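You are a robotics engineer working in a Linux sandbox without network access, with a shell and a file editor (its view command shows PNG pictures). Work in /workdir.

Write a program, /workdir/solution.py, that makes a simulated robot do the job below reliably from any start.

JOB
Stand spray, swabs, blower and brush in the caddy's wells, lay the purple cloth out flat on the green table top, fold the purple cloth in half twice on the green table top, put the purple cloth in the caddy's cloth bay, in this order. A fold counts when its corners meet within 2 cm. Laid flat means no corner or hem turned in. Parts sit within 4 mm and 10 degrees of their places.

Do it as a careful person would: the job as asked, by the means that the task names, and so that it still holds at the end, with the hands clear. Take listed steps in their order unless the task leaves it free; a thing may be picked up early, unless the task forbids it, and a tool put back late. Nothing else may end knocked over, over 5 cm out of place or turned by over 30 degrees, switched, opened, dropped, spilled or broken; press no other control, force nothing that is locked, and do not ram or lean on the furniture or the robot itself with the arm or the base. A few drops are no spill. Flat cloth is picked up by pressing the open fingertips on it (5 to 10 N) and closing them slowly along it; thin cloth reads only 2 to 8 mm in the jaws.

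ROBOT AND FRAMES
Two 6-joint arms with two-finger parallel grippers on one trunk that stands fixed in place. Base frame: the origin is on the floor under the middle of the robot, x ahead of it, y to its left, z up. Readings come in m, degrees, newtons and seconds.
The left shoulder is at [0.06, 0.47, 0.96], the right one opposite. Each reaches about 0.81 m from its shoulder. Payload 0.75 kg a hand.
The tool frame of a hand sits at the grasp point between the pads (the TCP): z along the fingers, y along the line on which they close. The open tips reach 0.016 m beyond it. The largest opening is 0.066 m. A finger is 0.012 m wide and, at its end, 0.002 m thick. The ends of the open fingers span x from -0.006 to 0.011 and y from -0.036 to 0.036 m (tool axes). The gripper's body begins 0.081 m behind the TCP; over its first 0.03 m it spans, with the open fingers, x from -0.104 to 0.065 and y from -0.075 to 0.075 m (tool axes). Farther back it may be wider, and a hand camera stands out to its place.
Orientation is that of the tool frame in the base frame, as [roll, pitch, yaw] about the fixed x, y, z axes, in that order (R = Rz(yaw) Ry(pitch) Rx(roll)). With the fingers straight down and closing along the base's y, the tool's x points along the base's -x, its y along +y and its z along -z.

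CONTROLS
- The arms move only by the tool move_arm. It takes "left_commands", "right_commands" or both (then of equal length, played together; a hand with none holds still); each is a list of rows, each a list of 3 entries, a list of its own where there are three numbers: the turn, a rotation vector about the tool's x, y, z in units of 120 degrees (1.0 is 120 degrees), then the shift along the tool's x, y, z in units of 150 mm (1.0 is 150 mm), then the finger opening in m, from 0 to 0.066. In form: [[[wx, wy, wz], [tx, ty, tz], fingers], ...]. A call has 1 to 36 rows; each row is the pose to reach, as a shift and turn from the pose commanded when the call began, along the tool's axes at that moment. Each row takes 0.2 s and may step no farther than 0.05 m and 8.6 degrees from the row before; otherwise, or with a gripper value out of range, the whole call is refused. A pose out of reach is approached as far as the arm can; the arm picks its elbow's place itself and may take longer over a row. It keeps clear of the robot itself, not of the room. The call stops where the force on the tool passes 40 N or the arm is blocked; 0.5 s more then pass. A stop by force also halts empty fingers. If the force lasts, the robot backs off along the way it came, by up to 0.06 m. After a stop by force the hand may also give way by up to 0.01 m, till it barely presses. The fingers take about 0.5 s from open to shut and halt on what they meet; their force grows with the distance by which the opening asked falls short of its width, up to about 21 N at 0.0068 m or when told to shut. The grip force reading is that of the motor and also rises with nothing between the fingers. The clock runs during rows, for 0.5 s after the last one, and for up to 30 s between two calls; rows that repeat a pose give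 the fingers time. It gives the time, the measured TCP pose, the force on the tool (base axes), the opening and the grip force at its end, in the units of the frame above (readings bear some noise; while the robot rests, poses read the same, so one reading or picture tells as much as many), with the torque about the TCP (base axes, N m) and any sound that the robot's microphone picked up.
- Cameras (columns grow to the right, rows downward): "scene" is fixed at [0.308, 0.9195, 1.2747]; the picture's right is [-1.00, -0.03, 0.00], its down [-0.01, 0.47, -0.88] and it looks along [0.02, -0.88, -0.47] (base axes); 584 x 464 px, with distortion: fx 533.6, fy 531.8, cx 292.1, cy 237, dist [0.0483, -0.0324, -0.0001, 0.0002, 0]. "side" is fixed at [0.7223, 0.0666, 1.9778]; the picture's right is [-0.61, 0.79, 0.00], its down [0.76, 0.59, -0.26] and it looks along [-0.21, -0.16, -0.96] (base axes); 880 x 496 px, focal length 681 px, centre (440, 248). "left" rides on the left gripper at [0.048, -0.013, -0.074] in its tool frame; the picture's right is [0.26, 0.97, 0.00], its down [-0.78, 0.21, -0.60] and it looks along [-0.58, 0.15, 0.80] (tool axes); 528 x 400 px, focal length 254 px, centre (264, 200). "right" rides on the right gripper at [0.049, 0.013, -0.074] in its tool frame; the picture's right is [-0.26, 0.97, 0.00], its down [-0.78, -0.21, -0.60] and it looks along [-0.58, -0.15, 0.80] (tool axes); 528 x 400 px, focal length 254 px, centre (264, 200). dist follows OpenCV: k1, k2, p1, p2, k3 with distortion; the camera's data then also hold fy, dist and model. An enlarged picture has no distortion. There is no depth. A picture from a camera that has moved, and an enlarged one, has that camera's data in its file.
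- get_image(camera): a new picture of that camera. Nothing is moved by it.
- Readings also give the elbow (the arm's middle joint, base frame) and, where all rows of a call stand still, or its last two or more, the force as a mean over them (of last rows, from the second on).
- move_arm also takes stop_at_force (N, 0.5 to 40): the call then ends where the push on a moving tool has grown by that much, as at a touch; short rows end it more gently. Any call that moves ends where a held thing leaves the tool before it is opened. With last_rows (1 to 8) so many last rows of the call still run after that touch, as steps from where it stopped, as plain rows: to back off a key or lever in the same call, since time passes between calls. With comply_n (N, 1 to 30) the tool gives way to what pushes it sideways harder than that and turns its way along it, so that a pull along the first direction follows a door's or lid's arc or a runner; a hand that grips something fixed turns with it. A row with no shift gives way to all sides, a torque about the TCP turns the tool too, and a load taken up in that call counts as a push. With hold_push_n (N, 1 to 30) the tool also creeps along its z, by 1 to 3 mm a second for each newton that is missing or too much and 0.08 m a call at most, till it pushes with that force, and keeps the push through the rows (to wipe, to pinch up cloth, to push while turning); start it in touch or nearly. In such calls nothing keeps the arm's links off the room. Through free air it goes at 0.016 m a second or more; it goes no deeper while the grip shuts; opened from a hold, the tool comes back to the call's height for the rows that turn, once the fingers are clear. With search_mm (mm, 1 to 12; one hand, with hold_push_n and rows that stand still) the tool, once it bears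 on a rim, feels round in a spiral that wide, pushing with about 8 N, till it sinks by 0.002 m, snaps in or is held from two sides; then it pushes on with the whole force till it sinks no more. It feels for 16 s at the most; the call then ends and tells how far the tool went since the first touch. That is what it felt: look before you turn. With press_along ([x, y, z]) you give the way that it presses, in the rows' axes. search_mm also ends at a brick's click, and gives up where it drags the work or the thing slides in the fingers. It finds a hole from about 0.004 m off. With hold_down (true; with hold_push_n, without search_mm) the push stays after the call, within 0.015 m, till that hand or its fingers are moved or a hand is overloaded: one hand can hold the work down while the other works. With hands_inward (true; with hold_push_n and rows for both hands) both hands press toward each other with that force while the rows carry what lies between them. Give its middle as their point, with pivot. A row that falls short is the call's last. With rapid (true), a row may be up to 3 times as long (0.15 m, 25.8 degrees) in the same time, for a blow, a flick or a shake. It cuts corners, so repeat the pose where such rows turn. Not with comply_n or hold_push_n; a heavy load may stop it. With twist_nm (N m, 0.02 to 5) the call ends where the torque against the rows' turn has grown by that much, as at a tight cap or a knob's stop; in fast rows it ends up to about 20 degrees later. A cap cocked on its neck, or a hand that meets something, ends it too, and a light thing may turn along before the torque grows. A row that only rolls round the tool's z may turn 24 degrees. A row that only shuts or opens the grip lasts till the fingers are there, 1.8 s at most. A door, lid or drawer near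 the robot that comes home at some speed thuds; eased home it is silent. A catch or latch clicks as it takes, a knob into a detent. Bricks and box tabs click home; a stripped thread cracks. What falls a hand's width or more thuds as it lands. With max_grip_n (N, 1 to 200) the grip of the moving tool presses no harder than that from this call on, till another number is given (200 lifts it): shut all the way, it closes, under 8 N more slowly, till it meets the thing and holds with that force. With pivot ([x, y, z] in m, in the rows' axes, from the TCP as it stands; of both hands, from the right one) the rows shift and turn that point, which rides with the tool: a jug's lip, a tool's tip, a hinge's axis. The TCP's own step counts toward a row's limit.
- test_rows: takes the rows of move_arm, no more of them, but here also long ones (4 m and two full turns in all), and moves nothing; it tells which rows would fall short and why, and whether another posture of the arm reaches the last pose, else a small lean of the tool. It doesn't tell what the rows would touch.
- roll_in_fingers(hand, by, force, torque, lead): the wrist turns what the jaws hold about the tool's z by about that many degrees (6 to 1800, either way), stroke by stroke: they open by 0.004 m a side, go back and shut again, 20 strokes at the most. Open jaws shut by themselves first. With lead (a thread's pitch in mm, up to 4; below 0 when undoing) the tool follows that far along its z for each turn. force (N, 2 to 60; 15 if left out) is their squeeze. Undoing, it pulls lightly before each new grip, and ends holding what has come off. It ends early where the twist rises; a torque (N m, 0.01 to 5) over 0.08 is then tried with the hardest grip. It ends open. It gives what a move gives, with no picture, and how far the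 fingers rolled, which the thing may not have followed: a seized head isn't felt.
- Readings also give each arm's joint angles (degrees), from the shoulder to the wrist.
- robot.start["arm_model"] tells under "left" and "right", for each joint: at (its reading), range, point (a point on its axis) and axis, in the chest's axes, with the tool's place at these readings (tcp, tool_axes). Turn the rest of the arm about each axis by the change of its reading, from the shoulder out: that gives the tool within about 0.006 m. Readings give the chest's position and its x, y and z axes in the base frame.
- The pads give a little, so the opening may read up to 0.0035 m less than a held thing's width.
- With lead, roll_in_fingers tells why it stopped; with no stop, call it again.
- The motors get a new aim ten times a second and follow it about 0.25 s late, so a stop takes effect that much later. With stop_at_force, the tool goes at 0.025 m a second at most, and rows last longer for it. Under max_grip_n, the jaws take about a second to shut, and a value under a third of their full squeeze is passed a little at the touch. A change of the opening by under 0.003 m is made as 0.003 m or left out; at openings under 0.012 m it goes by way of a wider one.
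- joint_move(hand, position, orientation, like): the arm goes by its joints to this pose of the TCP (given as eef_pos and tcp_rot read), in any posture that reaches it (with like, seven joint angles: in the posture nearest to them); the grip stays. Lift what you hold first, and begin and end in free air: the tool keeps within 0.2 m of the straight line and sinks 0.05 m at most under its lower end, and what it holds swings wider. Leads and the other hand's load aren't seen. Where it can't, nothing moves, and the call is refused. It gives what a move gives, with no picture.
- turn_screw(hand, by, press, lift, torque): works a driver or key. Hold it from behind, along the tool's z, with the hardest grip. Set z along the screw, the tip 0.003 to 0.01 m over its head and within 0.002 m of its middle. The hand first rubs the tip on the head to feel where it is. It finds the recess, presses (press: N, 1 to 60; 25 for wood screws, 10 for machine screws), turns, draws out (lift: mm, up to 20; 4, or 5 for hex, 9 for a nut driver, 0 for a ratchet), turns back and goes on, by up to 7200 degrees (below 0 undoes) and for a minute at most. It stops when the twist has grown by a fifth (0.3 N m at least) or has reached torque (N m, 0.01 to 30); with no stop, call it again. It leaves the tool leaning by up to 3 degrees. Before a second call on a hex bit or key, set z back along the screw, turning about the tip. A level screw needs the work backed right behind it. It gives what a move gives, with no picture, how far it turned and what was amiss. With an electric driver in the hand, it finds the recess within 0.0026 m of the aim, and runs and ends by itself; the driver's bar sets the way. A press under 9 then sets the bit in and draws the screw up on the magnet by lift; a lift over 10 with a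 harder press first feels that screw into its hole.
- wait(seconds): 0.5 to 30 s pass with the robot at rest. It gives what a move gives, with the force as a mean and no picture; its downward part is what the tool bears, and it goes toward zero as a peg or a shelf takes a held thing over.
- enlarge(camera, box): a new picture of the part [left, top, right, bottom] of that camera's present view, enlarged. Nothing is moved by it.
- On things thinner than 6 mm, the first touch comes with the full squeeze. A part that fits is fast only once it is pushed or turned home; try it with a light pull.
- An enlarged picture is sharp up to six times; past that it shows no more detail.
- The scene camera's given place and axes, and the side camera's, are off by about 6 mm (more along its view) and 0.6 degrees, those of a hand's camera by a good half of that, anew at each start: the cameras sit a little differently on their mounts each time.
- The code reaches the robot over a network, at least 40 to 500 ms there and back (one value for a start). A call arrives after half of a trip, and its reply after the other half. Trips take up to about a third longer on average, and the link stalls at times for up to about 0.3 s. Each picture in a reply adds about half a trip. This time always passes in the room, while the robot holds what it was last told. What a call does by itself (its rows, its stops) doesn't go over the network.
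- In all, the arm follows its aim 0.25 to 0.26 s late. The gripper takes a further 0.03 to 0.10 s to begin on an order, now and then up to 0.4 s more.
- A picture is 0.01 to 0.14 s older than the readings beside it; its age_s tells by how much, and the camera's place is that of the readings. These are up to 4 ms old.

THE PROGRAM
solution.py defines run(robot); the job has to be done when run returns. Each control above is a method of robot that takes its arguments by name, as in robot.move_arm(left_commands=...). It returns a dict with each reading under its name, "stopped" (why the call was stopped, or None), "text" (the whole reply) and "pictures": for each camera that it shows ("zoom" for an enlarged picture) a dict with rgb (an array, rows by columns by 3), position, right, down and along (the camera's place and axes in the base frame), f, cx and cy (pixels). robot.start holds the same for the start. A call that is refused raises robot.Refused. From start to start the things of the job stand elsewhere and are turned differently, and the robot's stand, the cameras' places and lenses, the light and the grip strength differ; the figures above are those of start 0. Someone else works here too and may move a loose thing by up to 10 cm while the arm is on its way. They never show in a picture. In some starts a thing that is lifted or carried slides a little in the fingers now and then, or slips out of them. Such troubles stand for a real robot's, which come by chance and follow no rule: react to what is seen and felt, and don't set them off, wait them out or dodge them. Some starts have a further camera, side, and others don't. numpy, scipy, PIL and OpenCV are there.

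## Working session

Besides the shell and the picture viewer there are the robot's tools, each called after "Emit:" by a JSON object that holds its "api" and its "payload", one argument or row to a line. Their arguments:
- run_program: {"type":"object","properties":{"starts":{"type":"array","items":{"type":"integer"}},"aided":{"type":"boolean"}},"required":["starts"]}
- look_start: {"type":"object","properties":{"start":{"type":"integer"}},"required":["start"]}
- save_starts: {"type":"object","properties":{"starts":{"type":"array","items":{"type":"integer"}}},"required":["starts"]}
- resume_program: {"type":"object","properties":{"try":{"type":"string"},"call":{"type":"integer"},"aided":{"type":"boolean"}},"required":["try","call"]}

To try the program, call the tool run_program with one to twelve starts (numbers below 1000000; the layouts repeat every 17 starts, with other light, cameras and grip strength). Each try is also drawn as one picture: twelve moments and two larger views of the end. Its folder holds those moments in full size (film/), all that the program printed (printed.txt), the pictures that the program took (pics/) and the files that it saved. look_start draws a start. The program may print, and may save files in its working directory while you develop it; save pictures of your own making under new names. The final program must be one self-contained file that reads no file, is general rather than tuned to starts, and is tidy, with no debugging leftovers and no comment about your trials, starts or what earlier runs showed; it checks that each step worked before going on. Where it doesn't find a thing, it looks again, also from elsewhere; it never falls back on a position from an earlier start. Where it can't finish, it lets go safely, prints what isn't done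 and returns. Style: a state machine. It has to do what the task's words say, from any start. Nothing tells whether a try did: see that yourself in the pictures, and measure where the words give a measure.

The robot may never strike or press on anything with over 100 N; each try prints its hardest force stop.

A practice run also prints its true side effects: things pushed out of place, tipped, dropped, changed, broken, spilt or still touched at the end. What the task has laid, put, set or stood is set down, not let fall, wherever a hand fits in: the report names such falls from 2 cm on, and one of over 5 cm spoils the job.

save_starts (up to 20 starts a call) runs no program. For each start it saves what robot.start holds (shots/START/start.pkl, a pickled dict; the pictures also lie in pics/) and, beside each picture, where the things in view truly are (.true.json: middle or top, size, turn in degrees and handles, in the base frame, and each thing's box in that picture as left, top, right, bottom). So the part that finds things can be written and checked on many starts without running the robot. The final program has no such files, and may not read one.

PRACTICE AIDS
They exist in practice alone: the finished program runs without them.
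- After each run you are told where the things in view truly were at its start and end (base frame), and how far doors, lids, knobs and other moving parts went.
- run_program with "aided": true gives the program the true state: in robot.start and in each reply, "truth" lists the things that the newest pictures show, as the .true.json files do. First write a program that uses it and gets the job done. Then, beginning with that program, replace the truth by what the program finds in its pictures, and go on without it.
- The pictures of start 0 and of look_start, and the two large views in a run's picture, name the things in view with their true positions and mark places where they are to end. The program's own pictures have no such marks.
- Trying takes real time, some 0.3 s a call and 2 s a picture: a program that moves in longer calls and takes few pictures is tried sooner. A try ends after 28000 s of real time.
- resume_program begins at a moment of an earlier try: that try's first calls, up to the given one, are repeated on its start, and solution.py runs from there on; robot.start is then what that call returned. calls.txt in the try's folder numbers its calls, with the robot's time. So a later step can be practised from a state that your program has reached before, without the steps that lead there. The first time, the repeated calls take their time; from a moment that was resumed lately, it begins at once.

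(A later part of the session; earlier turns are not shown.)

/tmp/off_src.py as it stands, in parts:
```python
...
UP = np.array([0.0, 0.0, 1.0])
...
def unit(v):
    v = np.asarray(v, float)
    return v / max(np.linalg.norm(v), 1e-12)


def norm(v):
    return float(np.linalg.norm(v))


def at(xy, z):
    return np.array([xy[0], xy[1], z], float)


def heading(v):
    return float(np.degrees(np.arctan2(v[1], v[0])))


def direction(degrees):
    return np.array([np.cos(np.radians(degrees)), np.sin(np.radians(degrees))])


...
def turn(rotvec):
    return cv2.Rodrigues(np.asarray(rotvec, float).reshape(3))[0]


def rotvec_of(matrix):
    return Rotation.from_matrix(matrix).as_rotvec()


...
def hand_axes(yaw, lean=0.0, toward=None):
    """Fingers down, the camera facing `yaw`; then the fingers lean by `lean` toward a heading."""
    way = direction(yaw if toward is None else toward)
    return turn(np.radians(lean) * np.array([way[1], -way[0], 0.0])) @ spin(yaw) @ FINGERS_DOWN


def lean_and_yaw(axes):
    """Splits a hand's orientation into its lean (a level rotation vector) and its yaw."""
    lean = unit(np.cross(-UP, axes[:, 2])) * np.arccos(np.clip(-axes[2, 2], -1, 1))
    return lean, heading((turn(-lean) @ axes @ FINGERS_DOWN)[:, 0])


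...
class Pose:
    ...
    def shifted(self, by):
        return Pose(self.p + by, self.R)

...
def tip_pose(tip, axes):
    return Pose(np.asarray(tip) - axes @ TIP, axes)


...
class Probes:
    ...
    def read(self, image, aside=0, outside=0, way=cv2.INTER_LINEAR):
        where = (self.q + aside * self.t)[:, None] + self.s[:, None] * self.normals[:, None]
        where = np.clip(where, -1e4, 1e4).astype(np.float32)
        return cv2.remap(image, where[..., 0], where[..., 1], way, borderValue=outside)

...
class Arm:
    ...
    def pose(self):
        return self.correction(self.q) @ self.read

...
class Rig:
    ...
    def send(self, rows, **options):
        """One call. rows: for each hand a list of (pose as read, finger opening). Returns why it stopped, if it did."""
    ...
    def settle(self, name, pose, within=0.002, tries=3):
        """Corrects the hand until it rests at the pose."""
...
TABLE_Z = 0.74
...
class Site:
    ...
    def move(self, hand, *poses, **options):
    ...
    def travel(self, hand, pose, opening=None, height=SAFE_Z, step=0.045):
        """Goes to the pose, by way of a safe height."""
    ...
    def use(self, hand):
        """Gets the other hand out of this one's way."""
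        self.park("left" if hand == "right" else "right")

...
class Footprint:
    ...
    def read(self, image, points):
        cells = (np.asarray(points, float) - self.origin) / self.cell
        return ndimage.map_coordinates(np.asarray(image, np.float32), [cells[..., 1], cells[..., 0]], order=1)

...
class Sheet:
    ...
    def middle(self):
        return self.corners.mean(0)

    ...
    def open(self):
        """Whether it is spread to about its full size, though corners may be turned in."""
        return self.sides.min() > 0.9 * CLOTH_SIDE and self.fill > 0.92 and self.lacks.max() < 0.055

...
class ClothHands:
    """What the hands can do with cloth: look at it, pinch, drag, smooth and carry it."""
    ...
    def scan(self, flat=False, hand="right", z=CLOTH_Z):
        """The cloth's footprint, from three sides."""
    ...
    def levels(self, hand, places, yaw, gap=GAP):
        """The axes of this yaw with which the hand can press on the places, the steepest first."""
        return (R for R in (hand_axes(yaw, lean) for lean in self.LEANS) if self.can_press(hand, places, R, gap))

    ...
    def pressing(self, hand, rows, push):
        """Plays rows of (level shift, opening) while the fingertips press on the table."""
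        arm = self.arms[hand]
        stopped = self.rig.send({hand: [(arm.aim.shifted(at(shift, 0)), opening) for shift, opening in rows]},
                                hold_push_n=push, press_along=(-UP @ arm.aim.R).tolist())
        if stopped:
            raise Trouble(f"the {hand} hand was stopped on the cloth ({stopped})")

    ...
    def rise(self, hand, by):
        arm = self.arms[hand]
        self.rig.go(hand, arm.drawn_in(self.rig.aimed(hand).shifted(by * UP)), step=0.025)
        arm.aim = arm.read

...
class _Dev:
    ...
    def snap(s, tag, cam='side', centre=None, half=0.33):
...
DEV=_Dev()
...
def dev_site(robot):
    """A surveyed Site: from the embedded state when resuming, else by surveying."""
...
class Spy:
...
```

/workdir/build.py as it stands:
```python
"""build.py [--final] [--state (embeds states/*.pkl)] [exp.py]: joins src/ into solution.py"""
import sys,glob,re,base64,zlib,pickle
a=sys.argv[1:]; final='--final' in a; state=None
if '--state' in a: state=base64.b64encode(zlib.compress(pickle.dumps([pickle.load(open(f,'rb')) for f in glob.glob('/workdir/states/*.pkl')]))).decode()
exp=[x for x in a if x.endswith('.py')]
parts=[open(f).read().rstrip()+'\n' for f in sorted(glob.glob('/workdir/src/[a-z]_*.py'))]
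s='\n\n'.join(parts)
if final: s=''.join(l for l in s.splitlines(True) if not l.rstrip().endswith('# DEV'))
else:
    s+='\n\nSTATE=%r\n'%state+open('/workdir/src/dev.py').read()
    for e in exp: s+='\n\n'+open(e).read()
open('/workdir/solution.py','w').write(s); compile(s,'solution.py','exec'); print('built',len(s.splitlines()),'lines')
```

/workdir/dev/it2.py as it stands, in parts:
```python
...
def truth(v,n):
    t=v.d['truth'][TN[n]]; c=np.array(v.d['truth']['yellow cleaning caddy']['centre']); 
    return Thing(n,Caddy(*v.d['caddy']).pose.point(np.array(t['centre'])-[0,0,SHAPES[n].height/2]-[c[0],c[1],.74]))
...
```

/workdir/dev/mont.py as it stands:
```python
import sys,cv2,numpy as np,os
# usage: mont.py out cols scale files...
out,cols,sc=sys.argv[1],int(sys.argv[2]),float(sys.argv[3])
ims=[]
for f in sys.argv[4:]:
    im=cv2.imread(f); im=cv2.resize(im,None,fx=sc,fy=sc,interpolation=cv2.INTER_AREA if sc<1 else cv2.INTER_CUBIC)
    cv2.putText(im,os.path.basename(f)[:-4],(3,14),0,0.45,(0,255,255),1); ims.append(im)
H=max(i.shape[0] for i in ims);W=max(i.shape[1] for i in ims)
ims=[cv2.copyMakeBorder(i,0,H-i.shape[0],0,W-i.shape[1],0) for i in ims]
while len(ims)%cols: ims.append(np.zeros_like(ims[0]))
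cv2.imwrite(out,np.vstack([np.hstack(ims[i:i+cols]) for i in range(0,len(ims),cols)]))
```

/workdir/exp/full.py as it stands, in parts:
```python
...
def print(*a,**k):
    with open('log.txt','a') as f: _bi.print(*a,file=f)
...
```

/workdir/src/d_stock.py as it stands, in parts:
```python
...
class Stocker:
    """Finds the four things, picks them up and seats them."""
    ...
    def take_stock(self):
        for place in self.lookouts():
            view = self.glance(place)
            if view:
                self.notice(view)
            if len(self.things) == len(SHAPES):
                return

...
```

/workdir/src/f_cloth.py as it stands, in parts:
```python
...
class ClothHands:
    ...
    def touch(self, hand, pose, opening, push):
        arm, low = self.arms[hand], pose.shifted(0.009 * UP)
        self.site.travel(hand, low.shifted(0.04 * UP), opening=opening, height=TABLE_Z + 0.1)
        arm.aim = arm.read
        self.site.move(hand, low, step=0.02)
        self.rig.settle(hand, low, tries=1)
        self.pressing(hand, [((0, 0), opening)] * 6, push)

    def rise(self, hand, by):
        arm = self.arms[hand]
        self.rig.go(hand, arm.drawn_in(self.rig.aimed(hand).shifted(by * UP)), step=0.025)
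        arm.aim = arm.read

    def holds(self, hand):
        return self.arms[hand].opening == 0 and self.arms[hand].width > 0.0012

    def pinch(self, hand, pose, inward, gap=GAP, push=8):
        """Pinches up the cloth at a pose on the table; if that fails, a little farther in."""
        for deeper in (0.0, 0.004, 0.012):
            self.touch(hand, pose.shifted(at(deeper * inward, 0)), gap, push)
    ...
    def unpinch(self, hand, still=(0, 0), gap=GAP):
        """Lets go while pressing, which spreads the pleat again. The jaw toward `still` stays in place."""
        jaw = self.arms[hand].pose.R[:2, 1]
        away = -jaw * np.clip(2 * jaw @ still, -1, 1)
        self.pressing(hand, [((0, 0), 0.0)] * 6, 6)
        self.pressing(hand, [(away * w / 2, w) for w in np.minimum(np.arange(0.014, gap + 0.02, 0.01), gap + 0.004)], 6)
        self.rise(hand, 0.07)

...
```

View /workdir/dev/m.png

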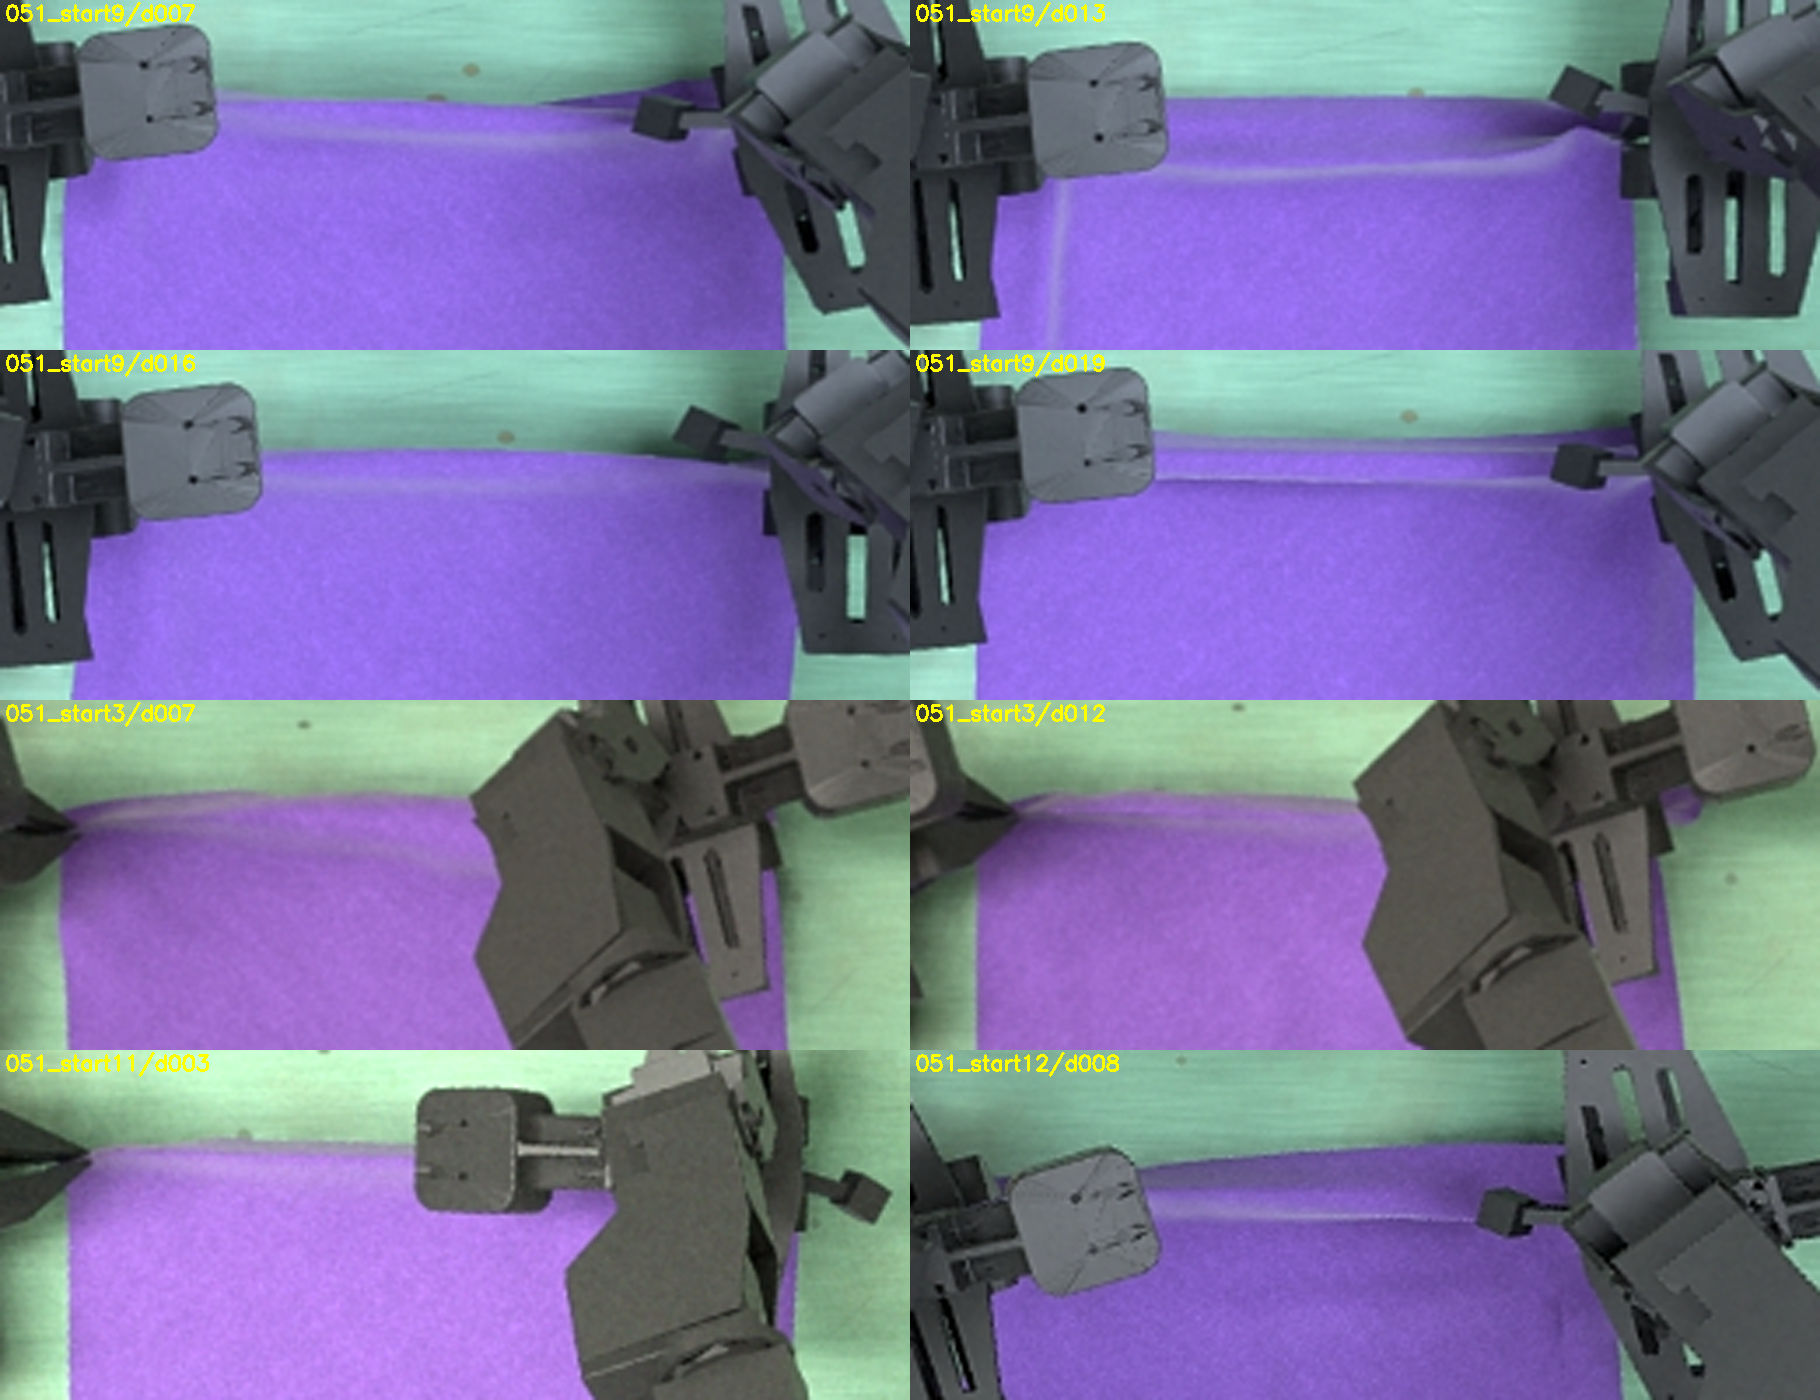

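```bash
cd /workdir
cat > exp/t1.py <<'E'
def tilt_of(arm):
    R=arm.pose.R; j=R[:,1]*np.sign(R[0,1] if abs(R[0,1])>abs(R[1,1]) else R[1,1]); return np.degrees(np.arcsin(j[2]))
def run(robot):
    robot=Spy(robot); site=dev_site(robot); st=Stocker(site); st.take_stock(); H=ClothHands(site)
    cloth=H.scan(); edge=site.table.low[0]; wall=site.caddy.pose.p[1]-.19
    for hand,want,yaws in (('right',(edge+.17,wall-.14),(-88,92)),('right',(edge+.17,wall-.32),(-88,)),('left',(edge+.16,wall-.03),(-88,92))):
        grid=[np.array(want)+(a,b) for a in np.arange(-.14,.11,.02) for b in np.arange(-.12,.13,.02)]
        grid=[p for p in grid if np.linalg.norm(cloth.outline-p,axis=1).min()>.05 and cloth.read(cloth.mask,p[None])[0]<.5]
        grid.sort(key=lambda p:norm(p-want)); site.use(hand); arm=site.arms[hand]
        for yaw in yaws:
            found=next(((p,R) for p in grid[:40] for R in H.levels(hand,[p],yaw,.064)),None)
            if not found: continue
            p,R=found; pose=tip_pose(at(p,TABLE_Z),R); gap=.064
            def say(tag): print('  %-8s tilt %5.2f tip %s turn %s F %s T %s'%(tag,tilt_of(arm),((arm.pose.tip-pose.tip)*1e3).round(1),np.degrees(rotvec_of(arm.pose.R@R.T)).round(1),arm.force.round(0),np.round(site.rig.reply[hand+'_ft_torque'],2)))
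            print(hand,p.round(3),'yaw',yaw,'lean %.0f'%np.degrees(norm(lean_and_yaw(R)[0])))
            low=pose.shifted(.009*UP); site.travel(hand,low.shifted(.04*UP),opening=gap,height=TABLE_Z+.1); arm.aim=arm.read
            site.move(hand,low,step=.02); site.rig.settle(hand,low,tries=1); say('low')
            H.pressing(hand,[((0,0),gap)]*6,8); say('press')
            ax=unit(np.cross(R[:,1]*np.sign(R[0,1]),UP))
            for deg in (2,2,-2,-2,-2,-2,2,2):
                tip=arm.aim.tip; goal=tip_pose(tip,turn(np.radians(deg)*ax)@arm.aim.R)
                site.rig.send({hand:[(goal,gap)]*3},hold_push_n=8,press_along=(-UP@arm.aim.R).tolist()); say('%+d'%deg)
            H.pressing(hand,[((0,0),w) for w in np.linspace(gap,0,6)[1:]],8); say('shut')
            H.rise(hand,.06)
E
python3 build.py exp/t1.py
```

```text
built 2689 lines
```

Emit:
{"api": "run_program", "payload": {
  "starts": [3,9],
  "aided": true
}}

```text
start 3: the program crashed; ended at 182 s after 119 calls; force stops 1, the hardest at 40 N; side effects: none; picture: runs/052_start3/film.png
truly, at the start (base frame, m): blue spray bottle middle [0.345, 0.308, 0.79], turned 56.0 degrees; white swab pot middle [0.314, 0.147, 0.777], turned -174.0 degrees; red dust blower middle [0.334, 0.236, 0.794], turned -68.0 degrees; dusting brush middle [0.306, 0.041, 0.793], turned -149.0 degrees; purple cloth middle [0.588, -0.215, 0.753], its own corners [[0.579, -0.1, 0.75], [0.541, -0.179, 0.741], [0.562, -0.341, 0.741], [0.681, -0.206, 0.741]], 24% lying open; green table top top [0.536, -0.108, 0.74], turned 90.0 degrees; caddy's cloth bay top [0.5, 0.126, 0.744], turned -90.0 degrees; yellow cleaning caddy middle [0.5, 0.19, 0.753], turned -90.0 degrees
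truly, at the end (base frame, m): blue spray bottle middle [0.345, 0.308, 0.79], turned 56.0 degrees; white swab pot middle [0.314, 0.147, 0.777], turned -174.0 degrees; red dust blower middle [0.334, 0.236, 0.794], turned -68.0 degrees; dusting brush middle [0.306, 0.041, 0.793], turned -149.0 degrees; purple cloth middle [0.588, -0.215, 0.753], its own corners [[0.579, -0.1, 0.75], [0.541, -0.179, 0.741], [0.562, -0.341, 0.741], [0.681, -0.206, 0.741]], 24% lying open; green table top top [0.536, -0.108, 0.74], turned 90.0 degrees; caddy's cloth bay top [0.5, 0.126, 0.744], turned -90.0 degrees; yellow cleaning caddy middle [0.5, 0.19, 0.753], turned -90.0 degrees
     tilt -1.48 tip [0.6 0.  5.7] turn [-0.1  1.5  0.5] F [-8.  9. 10.] T [ 0.17 -0.37  0.19]
  -2       tilt -3.78 tip [ 1.2 -0.   7.2] turn [-0.6  3.8  0.8] F [-12.  13.  12.] T [ 0.1  -0.5   0.22]
  +2       tilt -2.57 tip [ 1.4 -0.4  6.4] turn [-0.3  2.6  1.2] F [ 4. -2. 12.] T [ 0.36 -0.14  0.25]
  +2       tilt -0.26 tip [ 1.  -0.1  5.1] turn [-0.4  0.2  0.9] F [-7.  7. 10.] T [ 0.02 -0.45  0.3 ]
  shut     tilt  0.01 tip [-0.2 -1.7  5.1] turn [-0.4 -0.   0.4] F [-11.  12.  10.] T [-0.06 -0.05  0.04]
left [ 0.436 -0.028] yaw 92 lean 10
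  low      tilt  0.05 tip [-0.1  0.4  5.8] turn [ 0.2 -0.  -0.1] F [ 4. -4.  3.] T [ 0.16  0.12 -0.03]
  press    tilt  0.42 tip [ 0.9 -0.9  4.2] turn [-0.2 -0.4 -0.8] F [ 1.  1. 12.] T [ 0.35  0.58 -0.25]
  +2       tilt  2.08 tip [ 0.7 -1.   5.3] turn [-0.3 -2.1 -1. ] F [ 5. -4. 13.] T [ 0.17  0.71 -0.29]
  +2       tilt  4.05 tip [ 0.4 -0.8  6.5] turn [ 0.1 -4.1 -0.9] F [ 2. -1. 11.] T [ 0.19  0.52 -0.24]
  -2       tilt  2.29 tip [ 0.4 -0.4  5.4] turn [-0.4 -2.3 -0.3] F [-10.  13.   9.] T [-0.06  0.06 -0.1 ]
  -2       tilt  0.53 tip [ 0.5 -0.5  4.4] turn [-0.2 -0.5 -0.3] F [-10.  14.  10.] T [-0.05  0.06 -0.13]
  -2       tilt -1.22 tip [ 1.  -0.8  4.3] turn [-0.3  1.2 -0. ] F [-8. 10.  9.] T [ 0.13 -0.33  0.08]
  -2       tilt -2.87 tip [ 1.  -1.1  5.6] turn [-0.7  2.8  0.5] F [-10.  12.  10.] T [ 0.01 -0.5   0.12]
  +2       tilt -1.50 tip [ 0.9 -1.   4.6] turn [-0.5  1.5  0.4] F [ 6. -8. 12.] T [ 0.26 -0.18  0.11]
  +2       tilt  0.06 tip [ 1.1 -0.9  4.2] turn [-0.6 -0.1  0.4] F [ 8. -7. 10.] T [ 0.18  0.67 -0.1 ]
   !! move_arm stopped in row 5 (left hand): the force on the tool passed its limit at 40 N (the readings are from after the  []
Traceback (most recent call last):
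  File "solution.py", line 2688, in run
    H.pressing(hand,[((0,0),w) for w in np.linspace(gap,0,6)[1:]],8); say('shut')
    ~~~~~~~~~~^^^^^^^^^^^^^^^^^^^^^^^^^^^^^^^^^^^^^^^^^^^^^^^^^^^^^^
  File "solution.py", line 1890, in pressing
    raise Trouble(f"the {hand} hand was stopped on the cloth ({stopped})")
<run_path>.Trouble: the left hand was stopped on the cloth (stopped in row 5 (left hand): the force on the tool passed its limit at 40 N (the readings are from after the stop); the commanded pose is now the measured one)

start 9: the program ran to its end; ended at 210 s after 123 calls; force stops 0; side effects: none; picture: runs/052_start9/film.png
truly, at the start (base frame, m): blue spray bottle middle [0.336, 0.271, 0.79], turned -17.0 degrees; white swab pot middle [0.318, 0.126, 0.777], turned -91.0 degrees; red dust blower middle [0.337, 0.056, 0.794], turned 95.0 degrees; dusting brush middle [0.321, -0.129, 0.793], turned -35.0 degrees; purple cloth middle [0.533, -0.367, 0.762], its own corners [[0.524, -0.244, 0.741], [0.483, -0.35, 0.741], [0.536, -0.486, 0.741], [0.569, -0.311, 0.741]], 23% lying open; green table top top [0.536, -0.158, 0.74], turned 90.0 degrees; caddy's cloth bay top [0.5, 0.076, 0.744], turned -90.0 degrees; yellow cleaning caddy middle [0.5, 0.14, 0.753], turned -90.0 degrees
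truly, at the end (base frame, m): blue spray bottle middle [0.336, 0.271, 0.79], turned -17.0 degrees; white swab pot middle [0.318, 0.126, 0.777], turned -91.0 degrees; red dust blower middle [0.337, 0.056, 0.794], turned 95.0 degrees; dusting brush middle [0.321, -0.129, 0.793], turned -35.0 degrees; purple cloth middle [0.532, -0.368, 0.759], its own corners [[0.524, -0.245, 0.741], [0.483, -0.35, 0.741], [0.536, -0.485, 0.741], [0.569, -0.309, 0.741]], 23% lying open; green table top top [0.536, -0.158, 0.74], turned 90.0 degrees; caddy's cloth bay top [0.5, 0.076, 0.744], turned -90.0 degrees; yellow cleaning caddy middle [0.5, 0.14, 0.753], turned -90.0 degrees
 turn [0.2 0.5 0.4] F [-1.  0. 11.] T [-0.02 -0.1  -0.06]
  shut     tilt -0.06 tip [-1.3  0.7 -0.5] turn [0.3 0.1 0.4] F [-1.  0.  9.] T [-0.03  0.28 -0.03]
left [ 0.436 -0.08 ] yaw -88 lean 30
  low      tilt  0.19 tip [-1.   0.7  9.6] turn [-0.2 -0.2 -0.2] F [ 0. -1.  2.] T [ 0.2   0.07 -0.09]
  press    tilt -0.13 tip [-1.   0.8  5.5] turn [-0.6  0.1 -0.3] F [-9. 12. 15.] T [ 0.2   0.45 -0.33]
  +2       tilt  1.43 tip [-0.9  0.8  6.1] turn [-0.4 -1.4 -0.1] F [ 2.  2. 13.] T [ 0.26  0.85 -0.42]
  +2       tilt  3.34 tip [-1.1  0.7  7.1] turn [-0.2 -3.3 -0.3] F [ 1.  1. 13.] T [ 0.28  0.86 -0.41]
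  -2       tilt  2.12 tip [-1.   1.   6.7] turn [-0.3 -2.1 -0. ] F [-9. 12.  9.] T [ 0.03  0.08 -0.14]
  -2       tilt -0.14 tip [-1.2  0.8  5.3] turn [-0.5  0.1  0. ] F [-11.  13.  10.] T [-0.02  0.08 -0.12]
  -2       tilt -2.14 tip [-0.2  0.7  6.2] turn [-0.6  2.1  0.2] F [-14.  16.  12.] T [ 0.1  -0.51  0.35]
  -2       tilt -4.38 tip [0.5 0.3 7.7] turn [-0.4  4.4  0.5] F [-13.  16.  12.] T [ 0.09 -0.45  0.32]
  +2       tilt -2.79 tip [0.3 0.1 6.7] turn [-0.4  2.8  0.7] F [ 3. -1. 11.] T [ 0.28 -0.14  0.25]
  +2       tilt -0.78 tip [0.2 0.  5.5] turn [-0.2  0.8  0.7] F [ 2. -2. 11.] T [ 0.31 -0.19  0.23]
  shut     tilt -0.13 tip [2.6 0.5 5.5] turn [-0.7  0.1  0.4] F [-1.  3.  9.] T [ 0.07  0.18 -0.03]
left [ 0.436 -0.08 ] yaw 92 lean 30
  low      tilt  0.01 tip [-0.4 -1.1  7.1] turn [ 0.1 -0.   0.1] F [-7.  9.  2.] T [-0.15 -0.16  0.05]
  press    tilt  0.04 tip [ 0.2 -1.4  5. ] turn [-0.3 -0.1 -0.3] F [ 0.  3. 11.] T [ 0.19  0.5  -0.43]
  +2       tilt  1.43 tip [ 0.5 -1.6  5.7] turn [-0.2 -1.4 -0.3] F [ 2.  2. 14.] T [ 0.16  0.86 -0.47]
  +2       tilt  3.69 tip [ 0.1 -1.7  7. ] turn [-0.1 -3.7 -0.3] F [ 2.  2. 12.] T [ 0.15  0.8  -0.45]
  -2       tilt  1.97 tip [ 0.  -1.4  6.3] turn [-0.6 -2.   0. ] F [-8. 12. 10.] T [-0.04  0.25 -0.13]
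  -2       tilt  0.15 tip [ 0.2 -1.5  5.2] turn [-0.6 -0.2  0.1] F [-10.  13.  11.] T [-0.07  0.12 -0.19]
  -2       tilt -1.77 tip [ 1.3 -1.6  5.7] turn [-0.7  1.7  0.4] F [-12.  16.  10.] T [ 0.03 -0.49  0.3 ]
  -2       tilt -3.81 tip [ 2.1 -2.5  7.1] turn [-0.6  3.8  0.4] F [-5.  8. 10.] T [ 0.07 -0.27  0.18]
  +2       tilt -2.55 tip [ 2.4 -2.7  6.4] turn [-0.8  2.5  0.4] F [ 1.  0. 12.] T [ 0.13 -0.17  0.24]
  +2       tilt -0.21 tip [ 2.3 -2.5  4.8] turn [-0.6  0.2  0.5] F [ 3. -1. 11.] T [ 0.21  0.1  -0.03]
  shut     tilt  0.07 tip [ 0.7 -3.8  5. ] turn [-0.7 -0.1  0. ] F [-6.  7.  9.] T [-0.04  0.11 -0.04]
```

```bash
cd /workdir && cat runs/052_start3/printed.txt | cut -c1-130 | head -56; cat runs/052_start9/printed.txt | cut -c1-130 | head -44
```

```text
calib 16 16 [ 0.4973  0.1923 -0.0001]
calib miss [0.0819 0.1152 0.1502 0.1661 0.2089 0.1563 0.1815 0.2952 0.116  0.1537 0.1932 0.1474 0.1631 0.27   0.1843 0.2424]
table [ 0.276 -0.644] [0.792 0.424]
   notice spray 0.73 [ 0 -1  0] | swabs 0.45 [0 0 0] | blower 0.59 [ 0 -1  0] | brush 0.73 [ 0 -3  0]
   scan d000 area 0.23  open 0.24 [[576, -98, 10], [538, -177, 1], [559, -339, 1], [678, -204, 1]]
right [ 0.446 -0.138] yaw -88 lean 0
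  low      tilt  0.26 tip [0.3 1.  8.4] turn [ 0.1 -0.3  0.1] F [2. 1. 2.] T [-0.01  0.15 -0.05]
  press    tilt  0.08 tip [1.  0.9 0.6] turn [-0.  -0.1  0.2] F [-9. -8. 13.] T [ 0.09 -0.3  -0.04]
  +2       tilt  1.69 tip [0.6 1.1 1.8] turn [ 0.1 -1.7  0.4] F [ 1.  1. 13.] T [-0.15  0.78 -0.08]
  +2       tilt  3.79 tip [0.6 0.8 2.9] turn [-0.  -3.8  0.4] F [ 1.  2. 12.] T [-0.09  0.76 -0.05]
  -2       tilt  2.28 tip [0.6 0.7 1.8] turn [-0.1 -2.3  0. ] F [-5. -4.  7.] T [ 0.11  0.07 -0.04]
  -2       tilt  0.58 tip [0.6 0.8 0.9] turn [-0.2 -0.6  0.2] F [-7. -8. 10.] T [0.08 0.19 0.05]
  -2       tilt -1.52 tip [0.9 0.9 1.9] turn [-0.3  1.5  0.3] F [-6. -5. 10.] T [ 0.   -0.38 -0.03]
  -2       tilt -3.53 tip [1.1 0.9 2.9] turn [0.2 3.5 0.1] F [-8. -6. 11.] T [ 0.01 -0.48 -0.02]
  +2       tilt -1.93 tip [1.2 1.1 1.8] turn [-0.3  1.9  0.1] F [-1.  1. 12.] T [ 0.04 -0.28 -0.16]
  +2       tilt  0.08 tip [1.1 1.1 0.5] turn [-0.2 -0.1  0.1] F [ 1.  3. 10.] T [-0.05 -0.11 -0.1 ]
  shut     tilt  0.18 tip [0.1 1.5 0.7] turn [-0.2 -0.2  0.4] F [-2.  0. 11.] T [-0.18  0.19  0.  ]
right [ 0.446 -0.138] yaw 92 lean 0
  low      tilt -0.24 tip [-1.4 -0.5  5.9] turn [-0.2  0.2  0.3] F [-5. -6.  1.] T [ 0.13 -0.1  -0.01]
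  press    tilt -0.45 tip [-2.1 -1.   0.8] turn [-0.4  0.4 -0.4] F [-10.  -7.  12.] T [-0.04 -0.21 -0.17]
  +2       tilt  1.38 tip [-0.7 -0.3  1.2] turn [-0.4 -1.4  0.8] F [ 0.  1. 12.] T [-0.16  0.75  0.07]
  +2       tilt  3.28 tip [-1.  -0.1  2.2] turn [-0.3 -3.3  0.7] F [ 1.  1. 13.] T [-0.18  0.75  0.07]
  -2       tilt  1.87 tip [-1.1 -0.5  1.6] turn [-0.2 -1.9  0.5] F [-7. -6.  9.] T [-0.01  0.11  0.08]
  -2       tilt  0.06 tip [-0.5 -0.   0.4] turn [-0.1 -0.1  0.2] F [-8. -7. 11.] T [-0.01 -0.37 -0.01]
  -2       tilt -1.67 tip [-0.2  0.4  1.6] turn [-0.1  1.7 -0.5] F [-9. -8. 11.] T [-0.05 -0.48 -0.14]
  -2       tilt -4.07 tip [0.  0.1 2.9] turn [-0.1  4.1 -0.5] F [-10.  -8.  11.] T [-0.09 -0.47 -0.11]
  +2       tilt -2.37 tip [-0.3  0.5  1.8] turn [-0.4  2.4 -0.6] F [-2. -2. 11.] T [-0.06 -0.22 -0.17]
  +2       tilt -0.56 tip [-0.2  0.1  1. ] turn [-0.2  0.6 -0.5] F [-1.  1. 11.] T [-0.2  -0.15 -0.18]
  shut     tilt  0.26 tip [2.3 1.1 0.7] turn [ 0.1 -0.3  0.2] F [ 3.  2. 11.] T [-0.23  0.22 -0.04]
right [ 0.446 -0.318] yaw -88 lean 0
  low      tilt  0.19 tip [-1.5  0.7  8.4] turn [ 0.2 -0.2 -0. ] F [ 2. -0.  2.] T [-0.04  0.13  0.02]
  press    tilt  0.20 tip [-1.5  0.   0.9] turn [ 0.3 -0.2 -0. ] F [-3. -1. 16.] T [-0.05  0.47  0.05]
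  +2       tilt  1.90 tip [-1.6  0.2  1.9] turn [-0.  -1.9 -0. ] F [ 3.  1. 10.] T [ 0.    0.66 -0.05]
  +2       tilt  4.00 tip [-2.   0.   3.2] turn [ 0.1 -4.   0. ] F [ 1.  1. 13.] T [-0.04  0.76 -0.08]
  -2       tilt  2.50 tip [-2.   0.   2.5] turn [ 0.2 -2.5  0. ] F [-6. -3. 11.] T [0.   0.17 0.01]
  -2       tilt  0.60 tip [-1.9  0.2  1.1] turn [ 0.  -0.6  0.2] F [-6. -2. 10.] T [-0.03  0.13  0.14]
  -2       tilt -1.60 tip [-1.5  0.2  2. ] turn [0.  1.6 0.1] F [-7. -4. 12.] T [ 0.02 -0.53  0.02]
  -2       tilt -3.30 tip [-1.4  0.2  3. ] turn [-0.   3.3  0.1] F [-8. -3. 10.] T [-0.01 -0.47  0.02]
  +2       tilt -1.91 tip [-1.3  0.3  2.3] turn [ 0.2  1.9 -0.1] F [ 1.  1. 11.] T [-0.09 -0.17 -0.1 ]
  +2       tilt  0.10 tip [-1.4  0.3  1.1] turn [ 0.2 -0.1 -0.1] F [ 0.  0. 12.] T [-0.04  0.24 -0.05]
  shut     tilt  0.19 tip [-1.7  0.4  1. ] turn [ 0.1 -0.2 -0.1] F [-5. -1. 10.] T [ 0.04 -0.08 -0.07]
left [ 0.436 -0.028] yaw -88 lean 20
  low      tilt  0.00 tip [0.6 0.1 8.6] turn [ 0.1 -0.   0.2] F [ 1. -2.  4.] T [ 0.15  0.1  -0.12]
  press    tilt -0.02 tip [ 0.1 -0.2  5.2] turn [-0.1  0.  -0.4] F [-5.  8. 14.] T [ 0.28  0.56 -0.33]
  +2       tilt  1.73 tip [ 0.3 -0.2  6. ] turn [-0.4 -1.7 -0.4] F [ 3. -0. 14.] T [ 0.34  0.89 -0.38]
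  +2       tilt  3.52 tip [ 0.1 -0.   7.2] turn [ 0.1 -3.5 -0.2] F [ 1. -1. 12.] T [ 0.31  0.84 -0.27]
  -2       tilt  2.13 tip [0.1 0.3 6.5] turn [-0.4 -2.1  0.3] F [-10.  13.   8.] T [ 0.02  0.14 -0.15]
  -2       tilt  0.28 tip [0.3 0.5 5.1] turn [-0.2 -0.3  0.5] F [-10.  13.  10.] T [ 0.03  0.09 -0.1 ]
  -2       tilt -1.48 tip [0.6 0.  5.7] turn [-0.1  1.5  0.5] F [-8.  9. 10.] T [ 0.17 -0.37  0.19]
  -2       tilt -3.78 tip [ 1.2 -0.   7.2] turn [-0.6  3.8  0.8] F [-12.  13.  12.] T [ 0.1  -0.5   0.22]
  +2       tilt -2.57 tip [ 1.4 -0.4  6.4] turn [-0.3  2.6  1.2] F [ 4. -2. 12.] T [ 0.36 -0.14  0.25]
  +2       tilt -0.26 tip [ 1.  -0.1  5.1] turn [-0.4  0.2  0.9] F [-7.  7. 10.] T [ 0.02 -0.45  0.3 ]
  shut     tilt  0.01 tip [-0.2 -1.7  5.1] turn [-0.4 -0.   0.4] F [-11.  12.  10.] T [-0.06 -0.05  0.04]
left [ 0.436 -0.028] yaw 92 lean 10
  low      tilt  0.05 tip [-0.1  0.4  5.8] turn [ 0.2 -0.  -0.1] F [ 4. -4.  3.] T [ 0.16  0.12 -0.03]
  press    tilt  0.42 tip [ 0.9 -0.9  4.2] turn [-0.2 -0.4 -0.8] F [ 1.  1. 12.] T [ 0.35  0.58 -0.25]
calib 16 16 [ 0.5005  0.1395 -0.0019]
calib miss [0.1505 0.2079 0.167  0.357  0.2255 0.2347 0.2311 0.2687 0.1579 0.1664 0.2399 0.1821 0.2365 0.2018 0.2543 0.2101]
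table [ 0.276 -0.744] [0.804 0.376]
   notice spray 0.55 [ 1 -1  0] | swabs 0.28 [0 1 0]
   notice spray 0.45 [ 1 -1  0] | swabs 0.33 [0 0 0] | blower 0.45 [ 0 -2  0]
   notice blower 0.51 [ 0 -1  0] | brush 0.67 [ 1 -3  0]
   scan d000 area 0.21  open 0.23 [[524, -245, 1], [483, -350, 1], [535, -487, 1], [569, -312, 1]]
right [ 0.446 -0.19 ] yaw -88 lean 0
  low      tilt  0.15 tip [-0.4 -1.1 10. ] turn [ 0.1 -0.1 -0.1] F [2. 0. 3.] T [-0.14  0.13  0.05]
  press    tilt -0.47 tip [-3.  -2.6 -0.1] turn [-0.3  0.5 -0.7] F [-8. -7. 14.] T [ 0.02 -0.19 -0.08]
  +2       tilt  1.11 tip [-1.7 -1.9  0.5] turn [ 0.2 -1.1  0. ] F [ 4.  2. 10.] T [-0.1   0.71  0.08]
  +2       tilt  3.49 tip [-1.6 -1.3  1.9] turn [ 0.  -3.5  0.6] F [ 2. -0. 14.] T [-0.18  0.71  0.17]
  -2       tilt  2.01 tip [-1.8 -1.7  1.1] turn [-0.  -2.   0.2] F [-7. -5.  9.] T [0.07 0.06 0.07]
  -2       tilt  0.21 tip [-1.6 -1.9 -0. ] turn [-0.1 -0.2  0.2] F [-7. -6. 11.] T [0.1  0.15 0.08]
  -2       tilt -1.77 tip [-1.4 -1.4  0.6] turn [-0.4  1.8 -0.4] F [-9. -7. 11.] T [ 0.14 -0.52  0.03]
  -2       tilt -3.75 tip [-1.2 -1.   2.2] turn [-0.2  3.7 -0.6] F [-10.  -7.  11.] T [ 0.07 -0.57 -0.04]
  +2       tilt -2.35 tip [-0.8 -1.2  1.2] turn [-0.3  2.3 -0.9] F [ 1.  0. 11.] T [-0.03 -0.2  -0.08]
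  +2       tilt -0.56 tip [-1.1 -0.9  0. ] turn [-0.3  0.6 -0.8] F [ 2.  1. 11.] T [-0.02 -0.13 -0.09]
  shut     tilt  0.02 tip [-2.1  0.4 -0.1] turn [-0.1 -0.   0. ] F [-3. -2.  9.] T [-0.05  0.23 -0.02]
right [ 0.446 -0.19 ] yaw 92 lean 0
  low      tilt  0.48 tip [1.4 2.2 9.3] turn [ 0.4 -0.5  0.2] F [1. 1. 3.] T [-0.16  0.14  0.02]
  press    tilt  0.35 tip [1.3 2.2 0. ] turn [ 0.4 -0.3  0.6] F [-9. -7. 17.] T [-0.1   0.36  0.09]
  +2       tilt  1.84 tip [1.1 2.4 1. ] turn [ 0.4 -1.8  0.6] F [ 5.  3. 12.] T [-0.22  0.68  0.09]
  +2       tilt  3.84 tip [1.3 2.1 2. ] turn [ 0.4 -3.8  0.5] F [ 2.  1. 14.] T [-0.3   0.76  0.03]
  -2       tilt  2.75 tip [0.7 1.9 1.5] turn [ 0.6 -2.7  0.5] F [-4. -3.  6.] T [-0.04 -0.02  0.04]
  -2       tilt  0.85 tip [1.1 2.1 0.3] turn [ 0.5 -0.8  0.5] F [-7. -5. 12.] T [-0.06  0.12  0.07]
  -2       tilt -1.33 tip [1.1 2.  0.5] turn [ 0.2  1.3 -0.1] F [-8. -6. 10.] T [-0.04 -0.51  0.04]
  -2       tilt -3.21 tip [1.5 2.2 1.7] turn [ 0.2  3.2 -0.2] F [-9. -6. 12.] T [-0.06 -0.61 -0.02]
  +2       tilt -1.81 tip [1.4 2.5 0.8] turn [ 0.1  1.8 -0.5] F [ 2.  2. 11.] T [-0.22 -0.17 -0.12]
  +2       tilt  0.28 tip [2.  2.7 0. ] turn [ 0.3 -0.3 -0.3] F [ 5.  4. 11.] T [-0.27  0.67 -0.05]
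  shut     tilt  0.07 tip [-1.7  4.  -0.3] turn [ 0.1 -0.1  0.1] F [-2. -1.  7.] T [-0.22  0.15 -0.03]
right [ 0.426 -0.37 ] yaw -88 lean 0
  low      tilt  0.06 tip [-2.1  1.1  8.4] turn [-0.1 -0.1  0.1] F [1. 0. 3.] T [ 0.    0.24 -0.08]
  press    tilt  0.14 tip [-1.8  0.7 -0.5] turn [-0.  -0.1  0.3] F [-4. -1. 17.] T [0.11 0.49 0.11]
  +2       tilt  1.44 tip [-2.1  0.6  0.5] turn [ 0.2 -1.4  0.3] F [ 3.  1. 11.] T [-0.08  0.71  0.  ]
  +2       tilt  3.44 tip [-2.   0.7  1.4] turn [ 0.7 -3.4  0.3] F [ 2.  0. 14.] T [-0.06  0.84 -0.04]
  -2       tilt  2.34 tip [-2.4  0.7  0.8] turn [ 0.3 -2.3  0.2] F [-6. -2. 10.] T [-0.01  0.11  0.11]
  -2       tilt  0.04 tip [-2.2  0.7 -0.6] turn [ 0.3 -0.   0.3] F [-6. -1.  9.] T [-0.05 -0.01  0.06]
  -2       tilt -1.55 tip [-1.9  0.6  0.4] turn [-0.   1.6  0.3] F [-8. -2. 12.] T [ 0.03 -0.58  0.03]
  -2       tilt -3.56 tip [-1.7  0.6  1.5] turn [-0.4  3.5  0.3] F [-7. -1. 11.] T [ 0.13 -0.53  0.  ]
  +2       tilt -2.25 tip [-1.4  0.7  0.6] turn [-0.2  2.2  0.3] F [ 0.  1. 12.] T [ 0.08 -0.21 -0.03]
  +2       tilt -0.45 tip [-1.4  0.6 -0.4] turn [0.2 0.5 0.4] F [-1.  0. 11.] T [-0.02 -0.1  -0.06]
  shut     tilt -0.06 tip [-1.3  0.7 -0.5] turn [0.3 0.1 0.4] F [-1.  0.  9.] T [-0.03  0.28 -0.03]
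left [ 0.436 -0.08 ] yaw -88 lean 30
```

```bash
cd /workdir && cat build.py; ls states; cp runs/051_start11/state.pkl states/051_11.pkl; sed -n '244,250p' runs/051_start11/calls.txt
python3 - <<'E'
import re
s=open('src/f_cloth.py').read()
s=s.replace('''        self.pressing(hand, [((0, 0), opening)] * 6, push)

    def rise''','''        self.pressing(hand, [((0, 0), opening)] * 6, push)

    def even_out(self, hand, slope, push):
        """Rocks the pressing hand until the line of its fingertips has this slope, so that both bear alike."""
        arm = self.arms[hand]
        for _ in range(4):
            jaw = arm.pose.R[:, 1]
            if abs(jaw[2] - slope) < 0.003:
                break
            rocked = tip_pose(arm.aim.tip, turn((slope - jaw[2]) * unit(np.cross(jaw, UP))) @ arm.aim.R)
            self.rig.send({hand: [(rocked, arm.opening)] * 2}, hold_push_n=push, press_along=(-UP @ arm.aim.R).tolist())

    def rise''')
open('src/f_cloth.py','w').write(s)
E
cat > exp/p1.py <<'E'
TRIALS=[dict(),dict(tilt=.7),dict(tilt=-.7)]
def corners(robot,site):
    robot.get_image(camera='scene'); return DEV.mine(site,DEV.truth['purple cloth']['own_corners'])
def run(robot):
    robot=Spy(robot); site=dev_site(robot); H=ClothHands(site); site.use('right'); arm=site.arms['right']
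    for T in TRIALS:
        t0=_time.time(); gap,push=T.get('gap',.064),T.get('push',8)
        c=corners(robot,site); o=np.argsort(c[:,0]); near,far=c[o[:2]],c[o[2:]]
        a,b=near.mean(0)[:2],far.mean(0)[:2]; way=heading(b-a)
        p=(a+b)/2+T.get('inset',.024)*direction(way+90)+T.get('dx',0)*direction(way)
        R=hand_axes(way+T.get('yaw',-90),T.get('lean',0)); pose=tip_pose(at(p,TABLE_Z),R)
        H.touch('right',pose,gap,push); sg=np.sign(R[0,1]); before=np.degrees(arm.pose.R[2,1])*sg
        H.even_out('right',np.radians(T.get('tilt',0))*sg,push); after=np.degrees(arm.pose.R[2,1])*sg
        tip=arm.pose.tip
        H.pressing('right',[((0,0),w) for w in np.linspace(gap,0,T.get('rows',5)+1)[1:]],push)
        c2=corners(robot,site); shift=arm.pose.tip-tip; w0=arm.width
        H.rise('right',.04); DEV.snap('p','scene',centre=at(p,TABLE_Z),half=.2)
        print(T,'tilt %.2f -> %.2f'%(before,after),'tip',((tip-pose.tip)*1e3).round(1),'shift',(shift*1e3).round(1),'width',w0,arm.width,'real %.0f'%(_time.time()-t0))
        for k in o: print('    #%d'%k,(c[k]*1e3-[0,0,740]).round(),'moved',((c2-c)[k]*1e3).round())
        H.unpinch('right',gap=gap)
    print((corners(robot,site)*1e3).round()); DEV.snap('end')
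E
python3 build.py --state exp/p1.py
```

```text
"""build.py [--final] [--state (embeds states/*.pkl)] [exp.py]: joins src/ into solution.py"""
import sys,glob,re,base64,zlib,pickle
a=sys.argv[1:]; final='--final' in a; state=None
if '--state' in a: state=base64.b64encode(zlib.compress(pickle.dumps([pickle.load(open(f,'rb')) for f in glob.glob('/workdir/states/*.pkl')]))).decode()
exp=[x for x in a if x.endswith('.py')]
parts=[open(f).read().rstrip()+'\n' for f in sorted(glob.glob('/workdir/src/[a-z]_*.py'))]
s='\n\n'.join(parts)
if final: s=''.join(l for l in s.splitlines(True) if not l.rstrip().endswith('# DEV'))
else:
    s+='\n\nSTATE=%r\n'%state+open('/workdir/src/dev.py').read()
    for e in exp: s+='\n\n'+open(e).read()
open('/workdir/solution.py','w').write(s); compile(s,'solution.py','exec'); print('built',len(s.splitlines()),'lines')
0.pkl
12.pkl
2.pkl
3.pkl
4.pkl
8.pkl
244 433.4 s move_arm
245 434.9 s move_arm
246 435.1 s enlarge
247 441.8 s move_arm
248 443.1 s move_arm
249 443.9 s move_arm
250 445.8 s move_arm
built 2696 lines
```

Emit:
{"api": "resume_program", "payload": {
  "try": "051_start11",
  "call": 246,
  "aided": true
}}

```text
start 11: the program ran to its end; ended at 500 s after 46 calls; force stops 0; side effects: none; picture: runs/053_start11/film.png
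truly, at the start (base frame, m): blue spray bottle middle [0.338, 0.325, 0.79], turned -48.0 degrees; white swab pot middle [0.332, 0.181, 0.777], turned 66.0 degrees; red dust blower middle [0.379, -0.07, 0.794], turned -85.0 degrees; dusting brush middle [0.318, 0.401, 0.793], turned 159.0 degrees; purple cloth middle [0.555, -0.207, 0.755], its own corners [[0.555, -0.087, 0.741], [0.498, -0.162, 0.741], [0.531, -0.348, 0.745], [0.63, -0.185, 0.741]], 26% lying open; green table top top [0.536, -0.108, 0.74], turned 90.0 degrees; caddy's cloth bay top [0.5, 0.126, 0.744], turned -90.0 degrees; yellow cleaning caddy middle [0.5, 0.19, 0.753], turned -90.0 degrees
truly, at the end (base frame, m): blue spray bottle middle [0.578, 0.324, 0.794], turned -112.0 degrees; white swab pot middle [0.528, 0.324, 0.781], turned 91.0 degrees; red dust blower middle [0.471, 0.324, 0.798], turned -46.0 degrees; dusting brush middle [0.422, 0.324, 0.797], turned 151.0 degrees; purple cloth middle [0.448, -0.112, 0.746], its own corners [[0.388, -0.208, 0.741], [0.482, -0.214, 0.741], [0.514, -0.219, 0.741], [0.369, -0.198, 0.741]], 38% lying open; green table top top [0.536, -0.108, 0.74], turned 90.0 degrees; caddy's cloth bay top [0.501, 0.125, 0.744], turned -90.0 degrees; yellow cleaning caddy middle [0.501, 0.19, 0.753], turned -90.0 degrees
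  snap 0 p [[0.33, -0.185, 0.741], [0.565, -0.19, 0.741], [0.587, -0.186, 0.741], [0.322, -0.175, 0.741]] 0.45 0.785 {}
{} tilt 0.26 -> 0.06 tip [1.4 1.8 3.4] shift [1.9 0.2 0. ] width 0.0033 0.003 real 78
    #0 [ 304. -166.    2.] moved [ 34. -17.  -1.]
    #3 [ 306. -163.    1.] moved [ 23. -10.   0.]
    #1 [ 611. -150.    2.] moved [-34. -24.  -1.]
    #2 [ 624. -147.    1.] moved [-26. -22.   0.]
  snap 1 p [[0.364, -0.198, 0.741], [0.524, -0.205, 0.741], [0.548, -0.206, 0.741], [0.349, -0.188, 0.741]] 0.41 0.811 {}
{'tilt': 0.7} tilt 0.13 -> 0.84 tip [1.  1.3 3.7] shift [-1.4  2.2 -0.4] width 0.0023 0.0023 real 47
    #3 [ 321. -173.    1.] moved [ 32. -11.   0.]
    #0 [ 334. -185.    1.] moved [34. -8.  0.]
    #1 [ 561. -187.    1.] moved [-30.  -8.   0.]
    #2 [ 584. -184.    1.] moved [-29. -12.   0.]
  snap 2 p [[0.385, -0.209, 0.742], [0.479, -0.213, 0.741], [0.514, -0.219, 0.741], [0.366, -0.198, 0.741]] 0.38 0.785 {}
{'tilt': -0.7} tilt 0.62 -> -0.58 tip [2.2 1.3 3.9] shift [ 2.9 -0.1 -0.6] width 0.0027 0.0022 real 74
    #3 [ 349. -186.    1.] moved [18. -9.  0.]
    #0 [ 364. -196.    1.] moved [26. -9.  0.]
    #1 [ 522. -201.    1.] moved [-36.  -3.   7.]
    #2 [ 545. -203.    1.] moved [-32.  -9.   0.]
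[[ 386. -206.  741.]
 [ 480. -211.  741.]
 [ 512. -216.  741.]
 [ 367. -196.  741.]]
  snap 3 end [[0.388, -0.208, 0.741], [0.482, -0.214, 0.741], [0.514, -0.219, 0.741], [0.369, -0.198, 0.741]] 0.38 0.775 {}
```

```bash
cd /workdir; python3 dev/mont.py dev/m.png 4 0.95 runs/053_start11/d*.png
```

```text
(no output)
```

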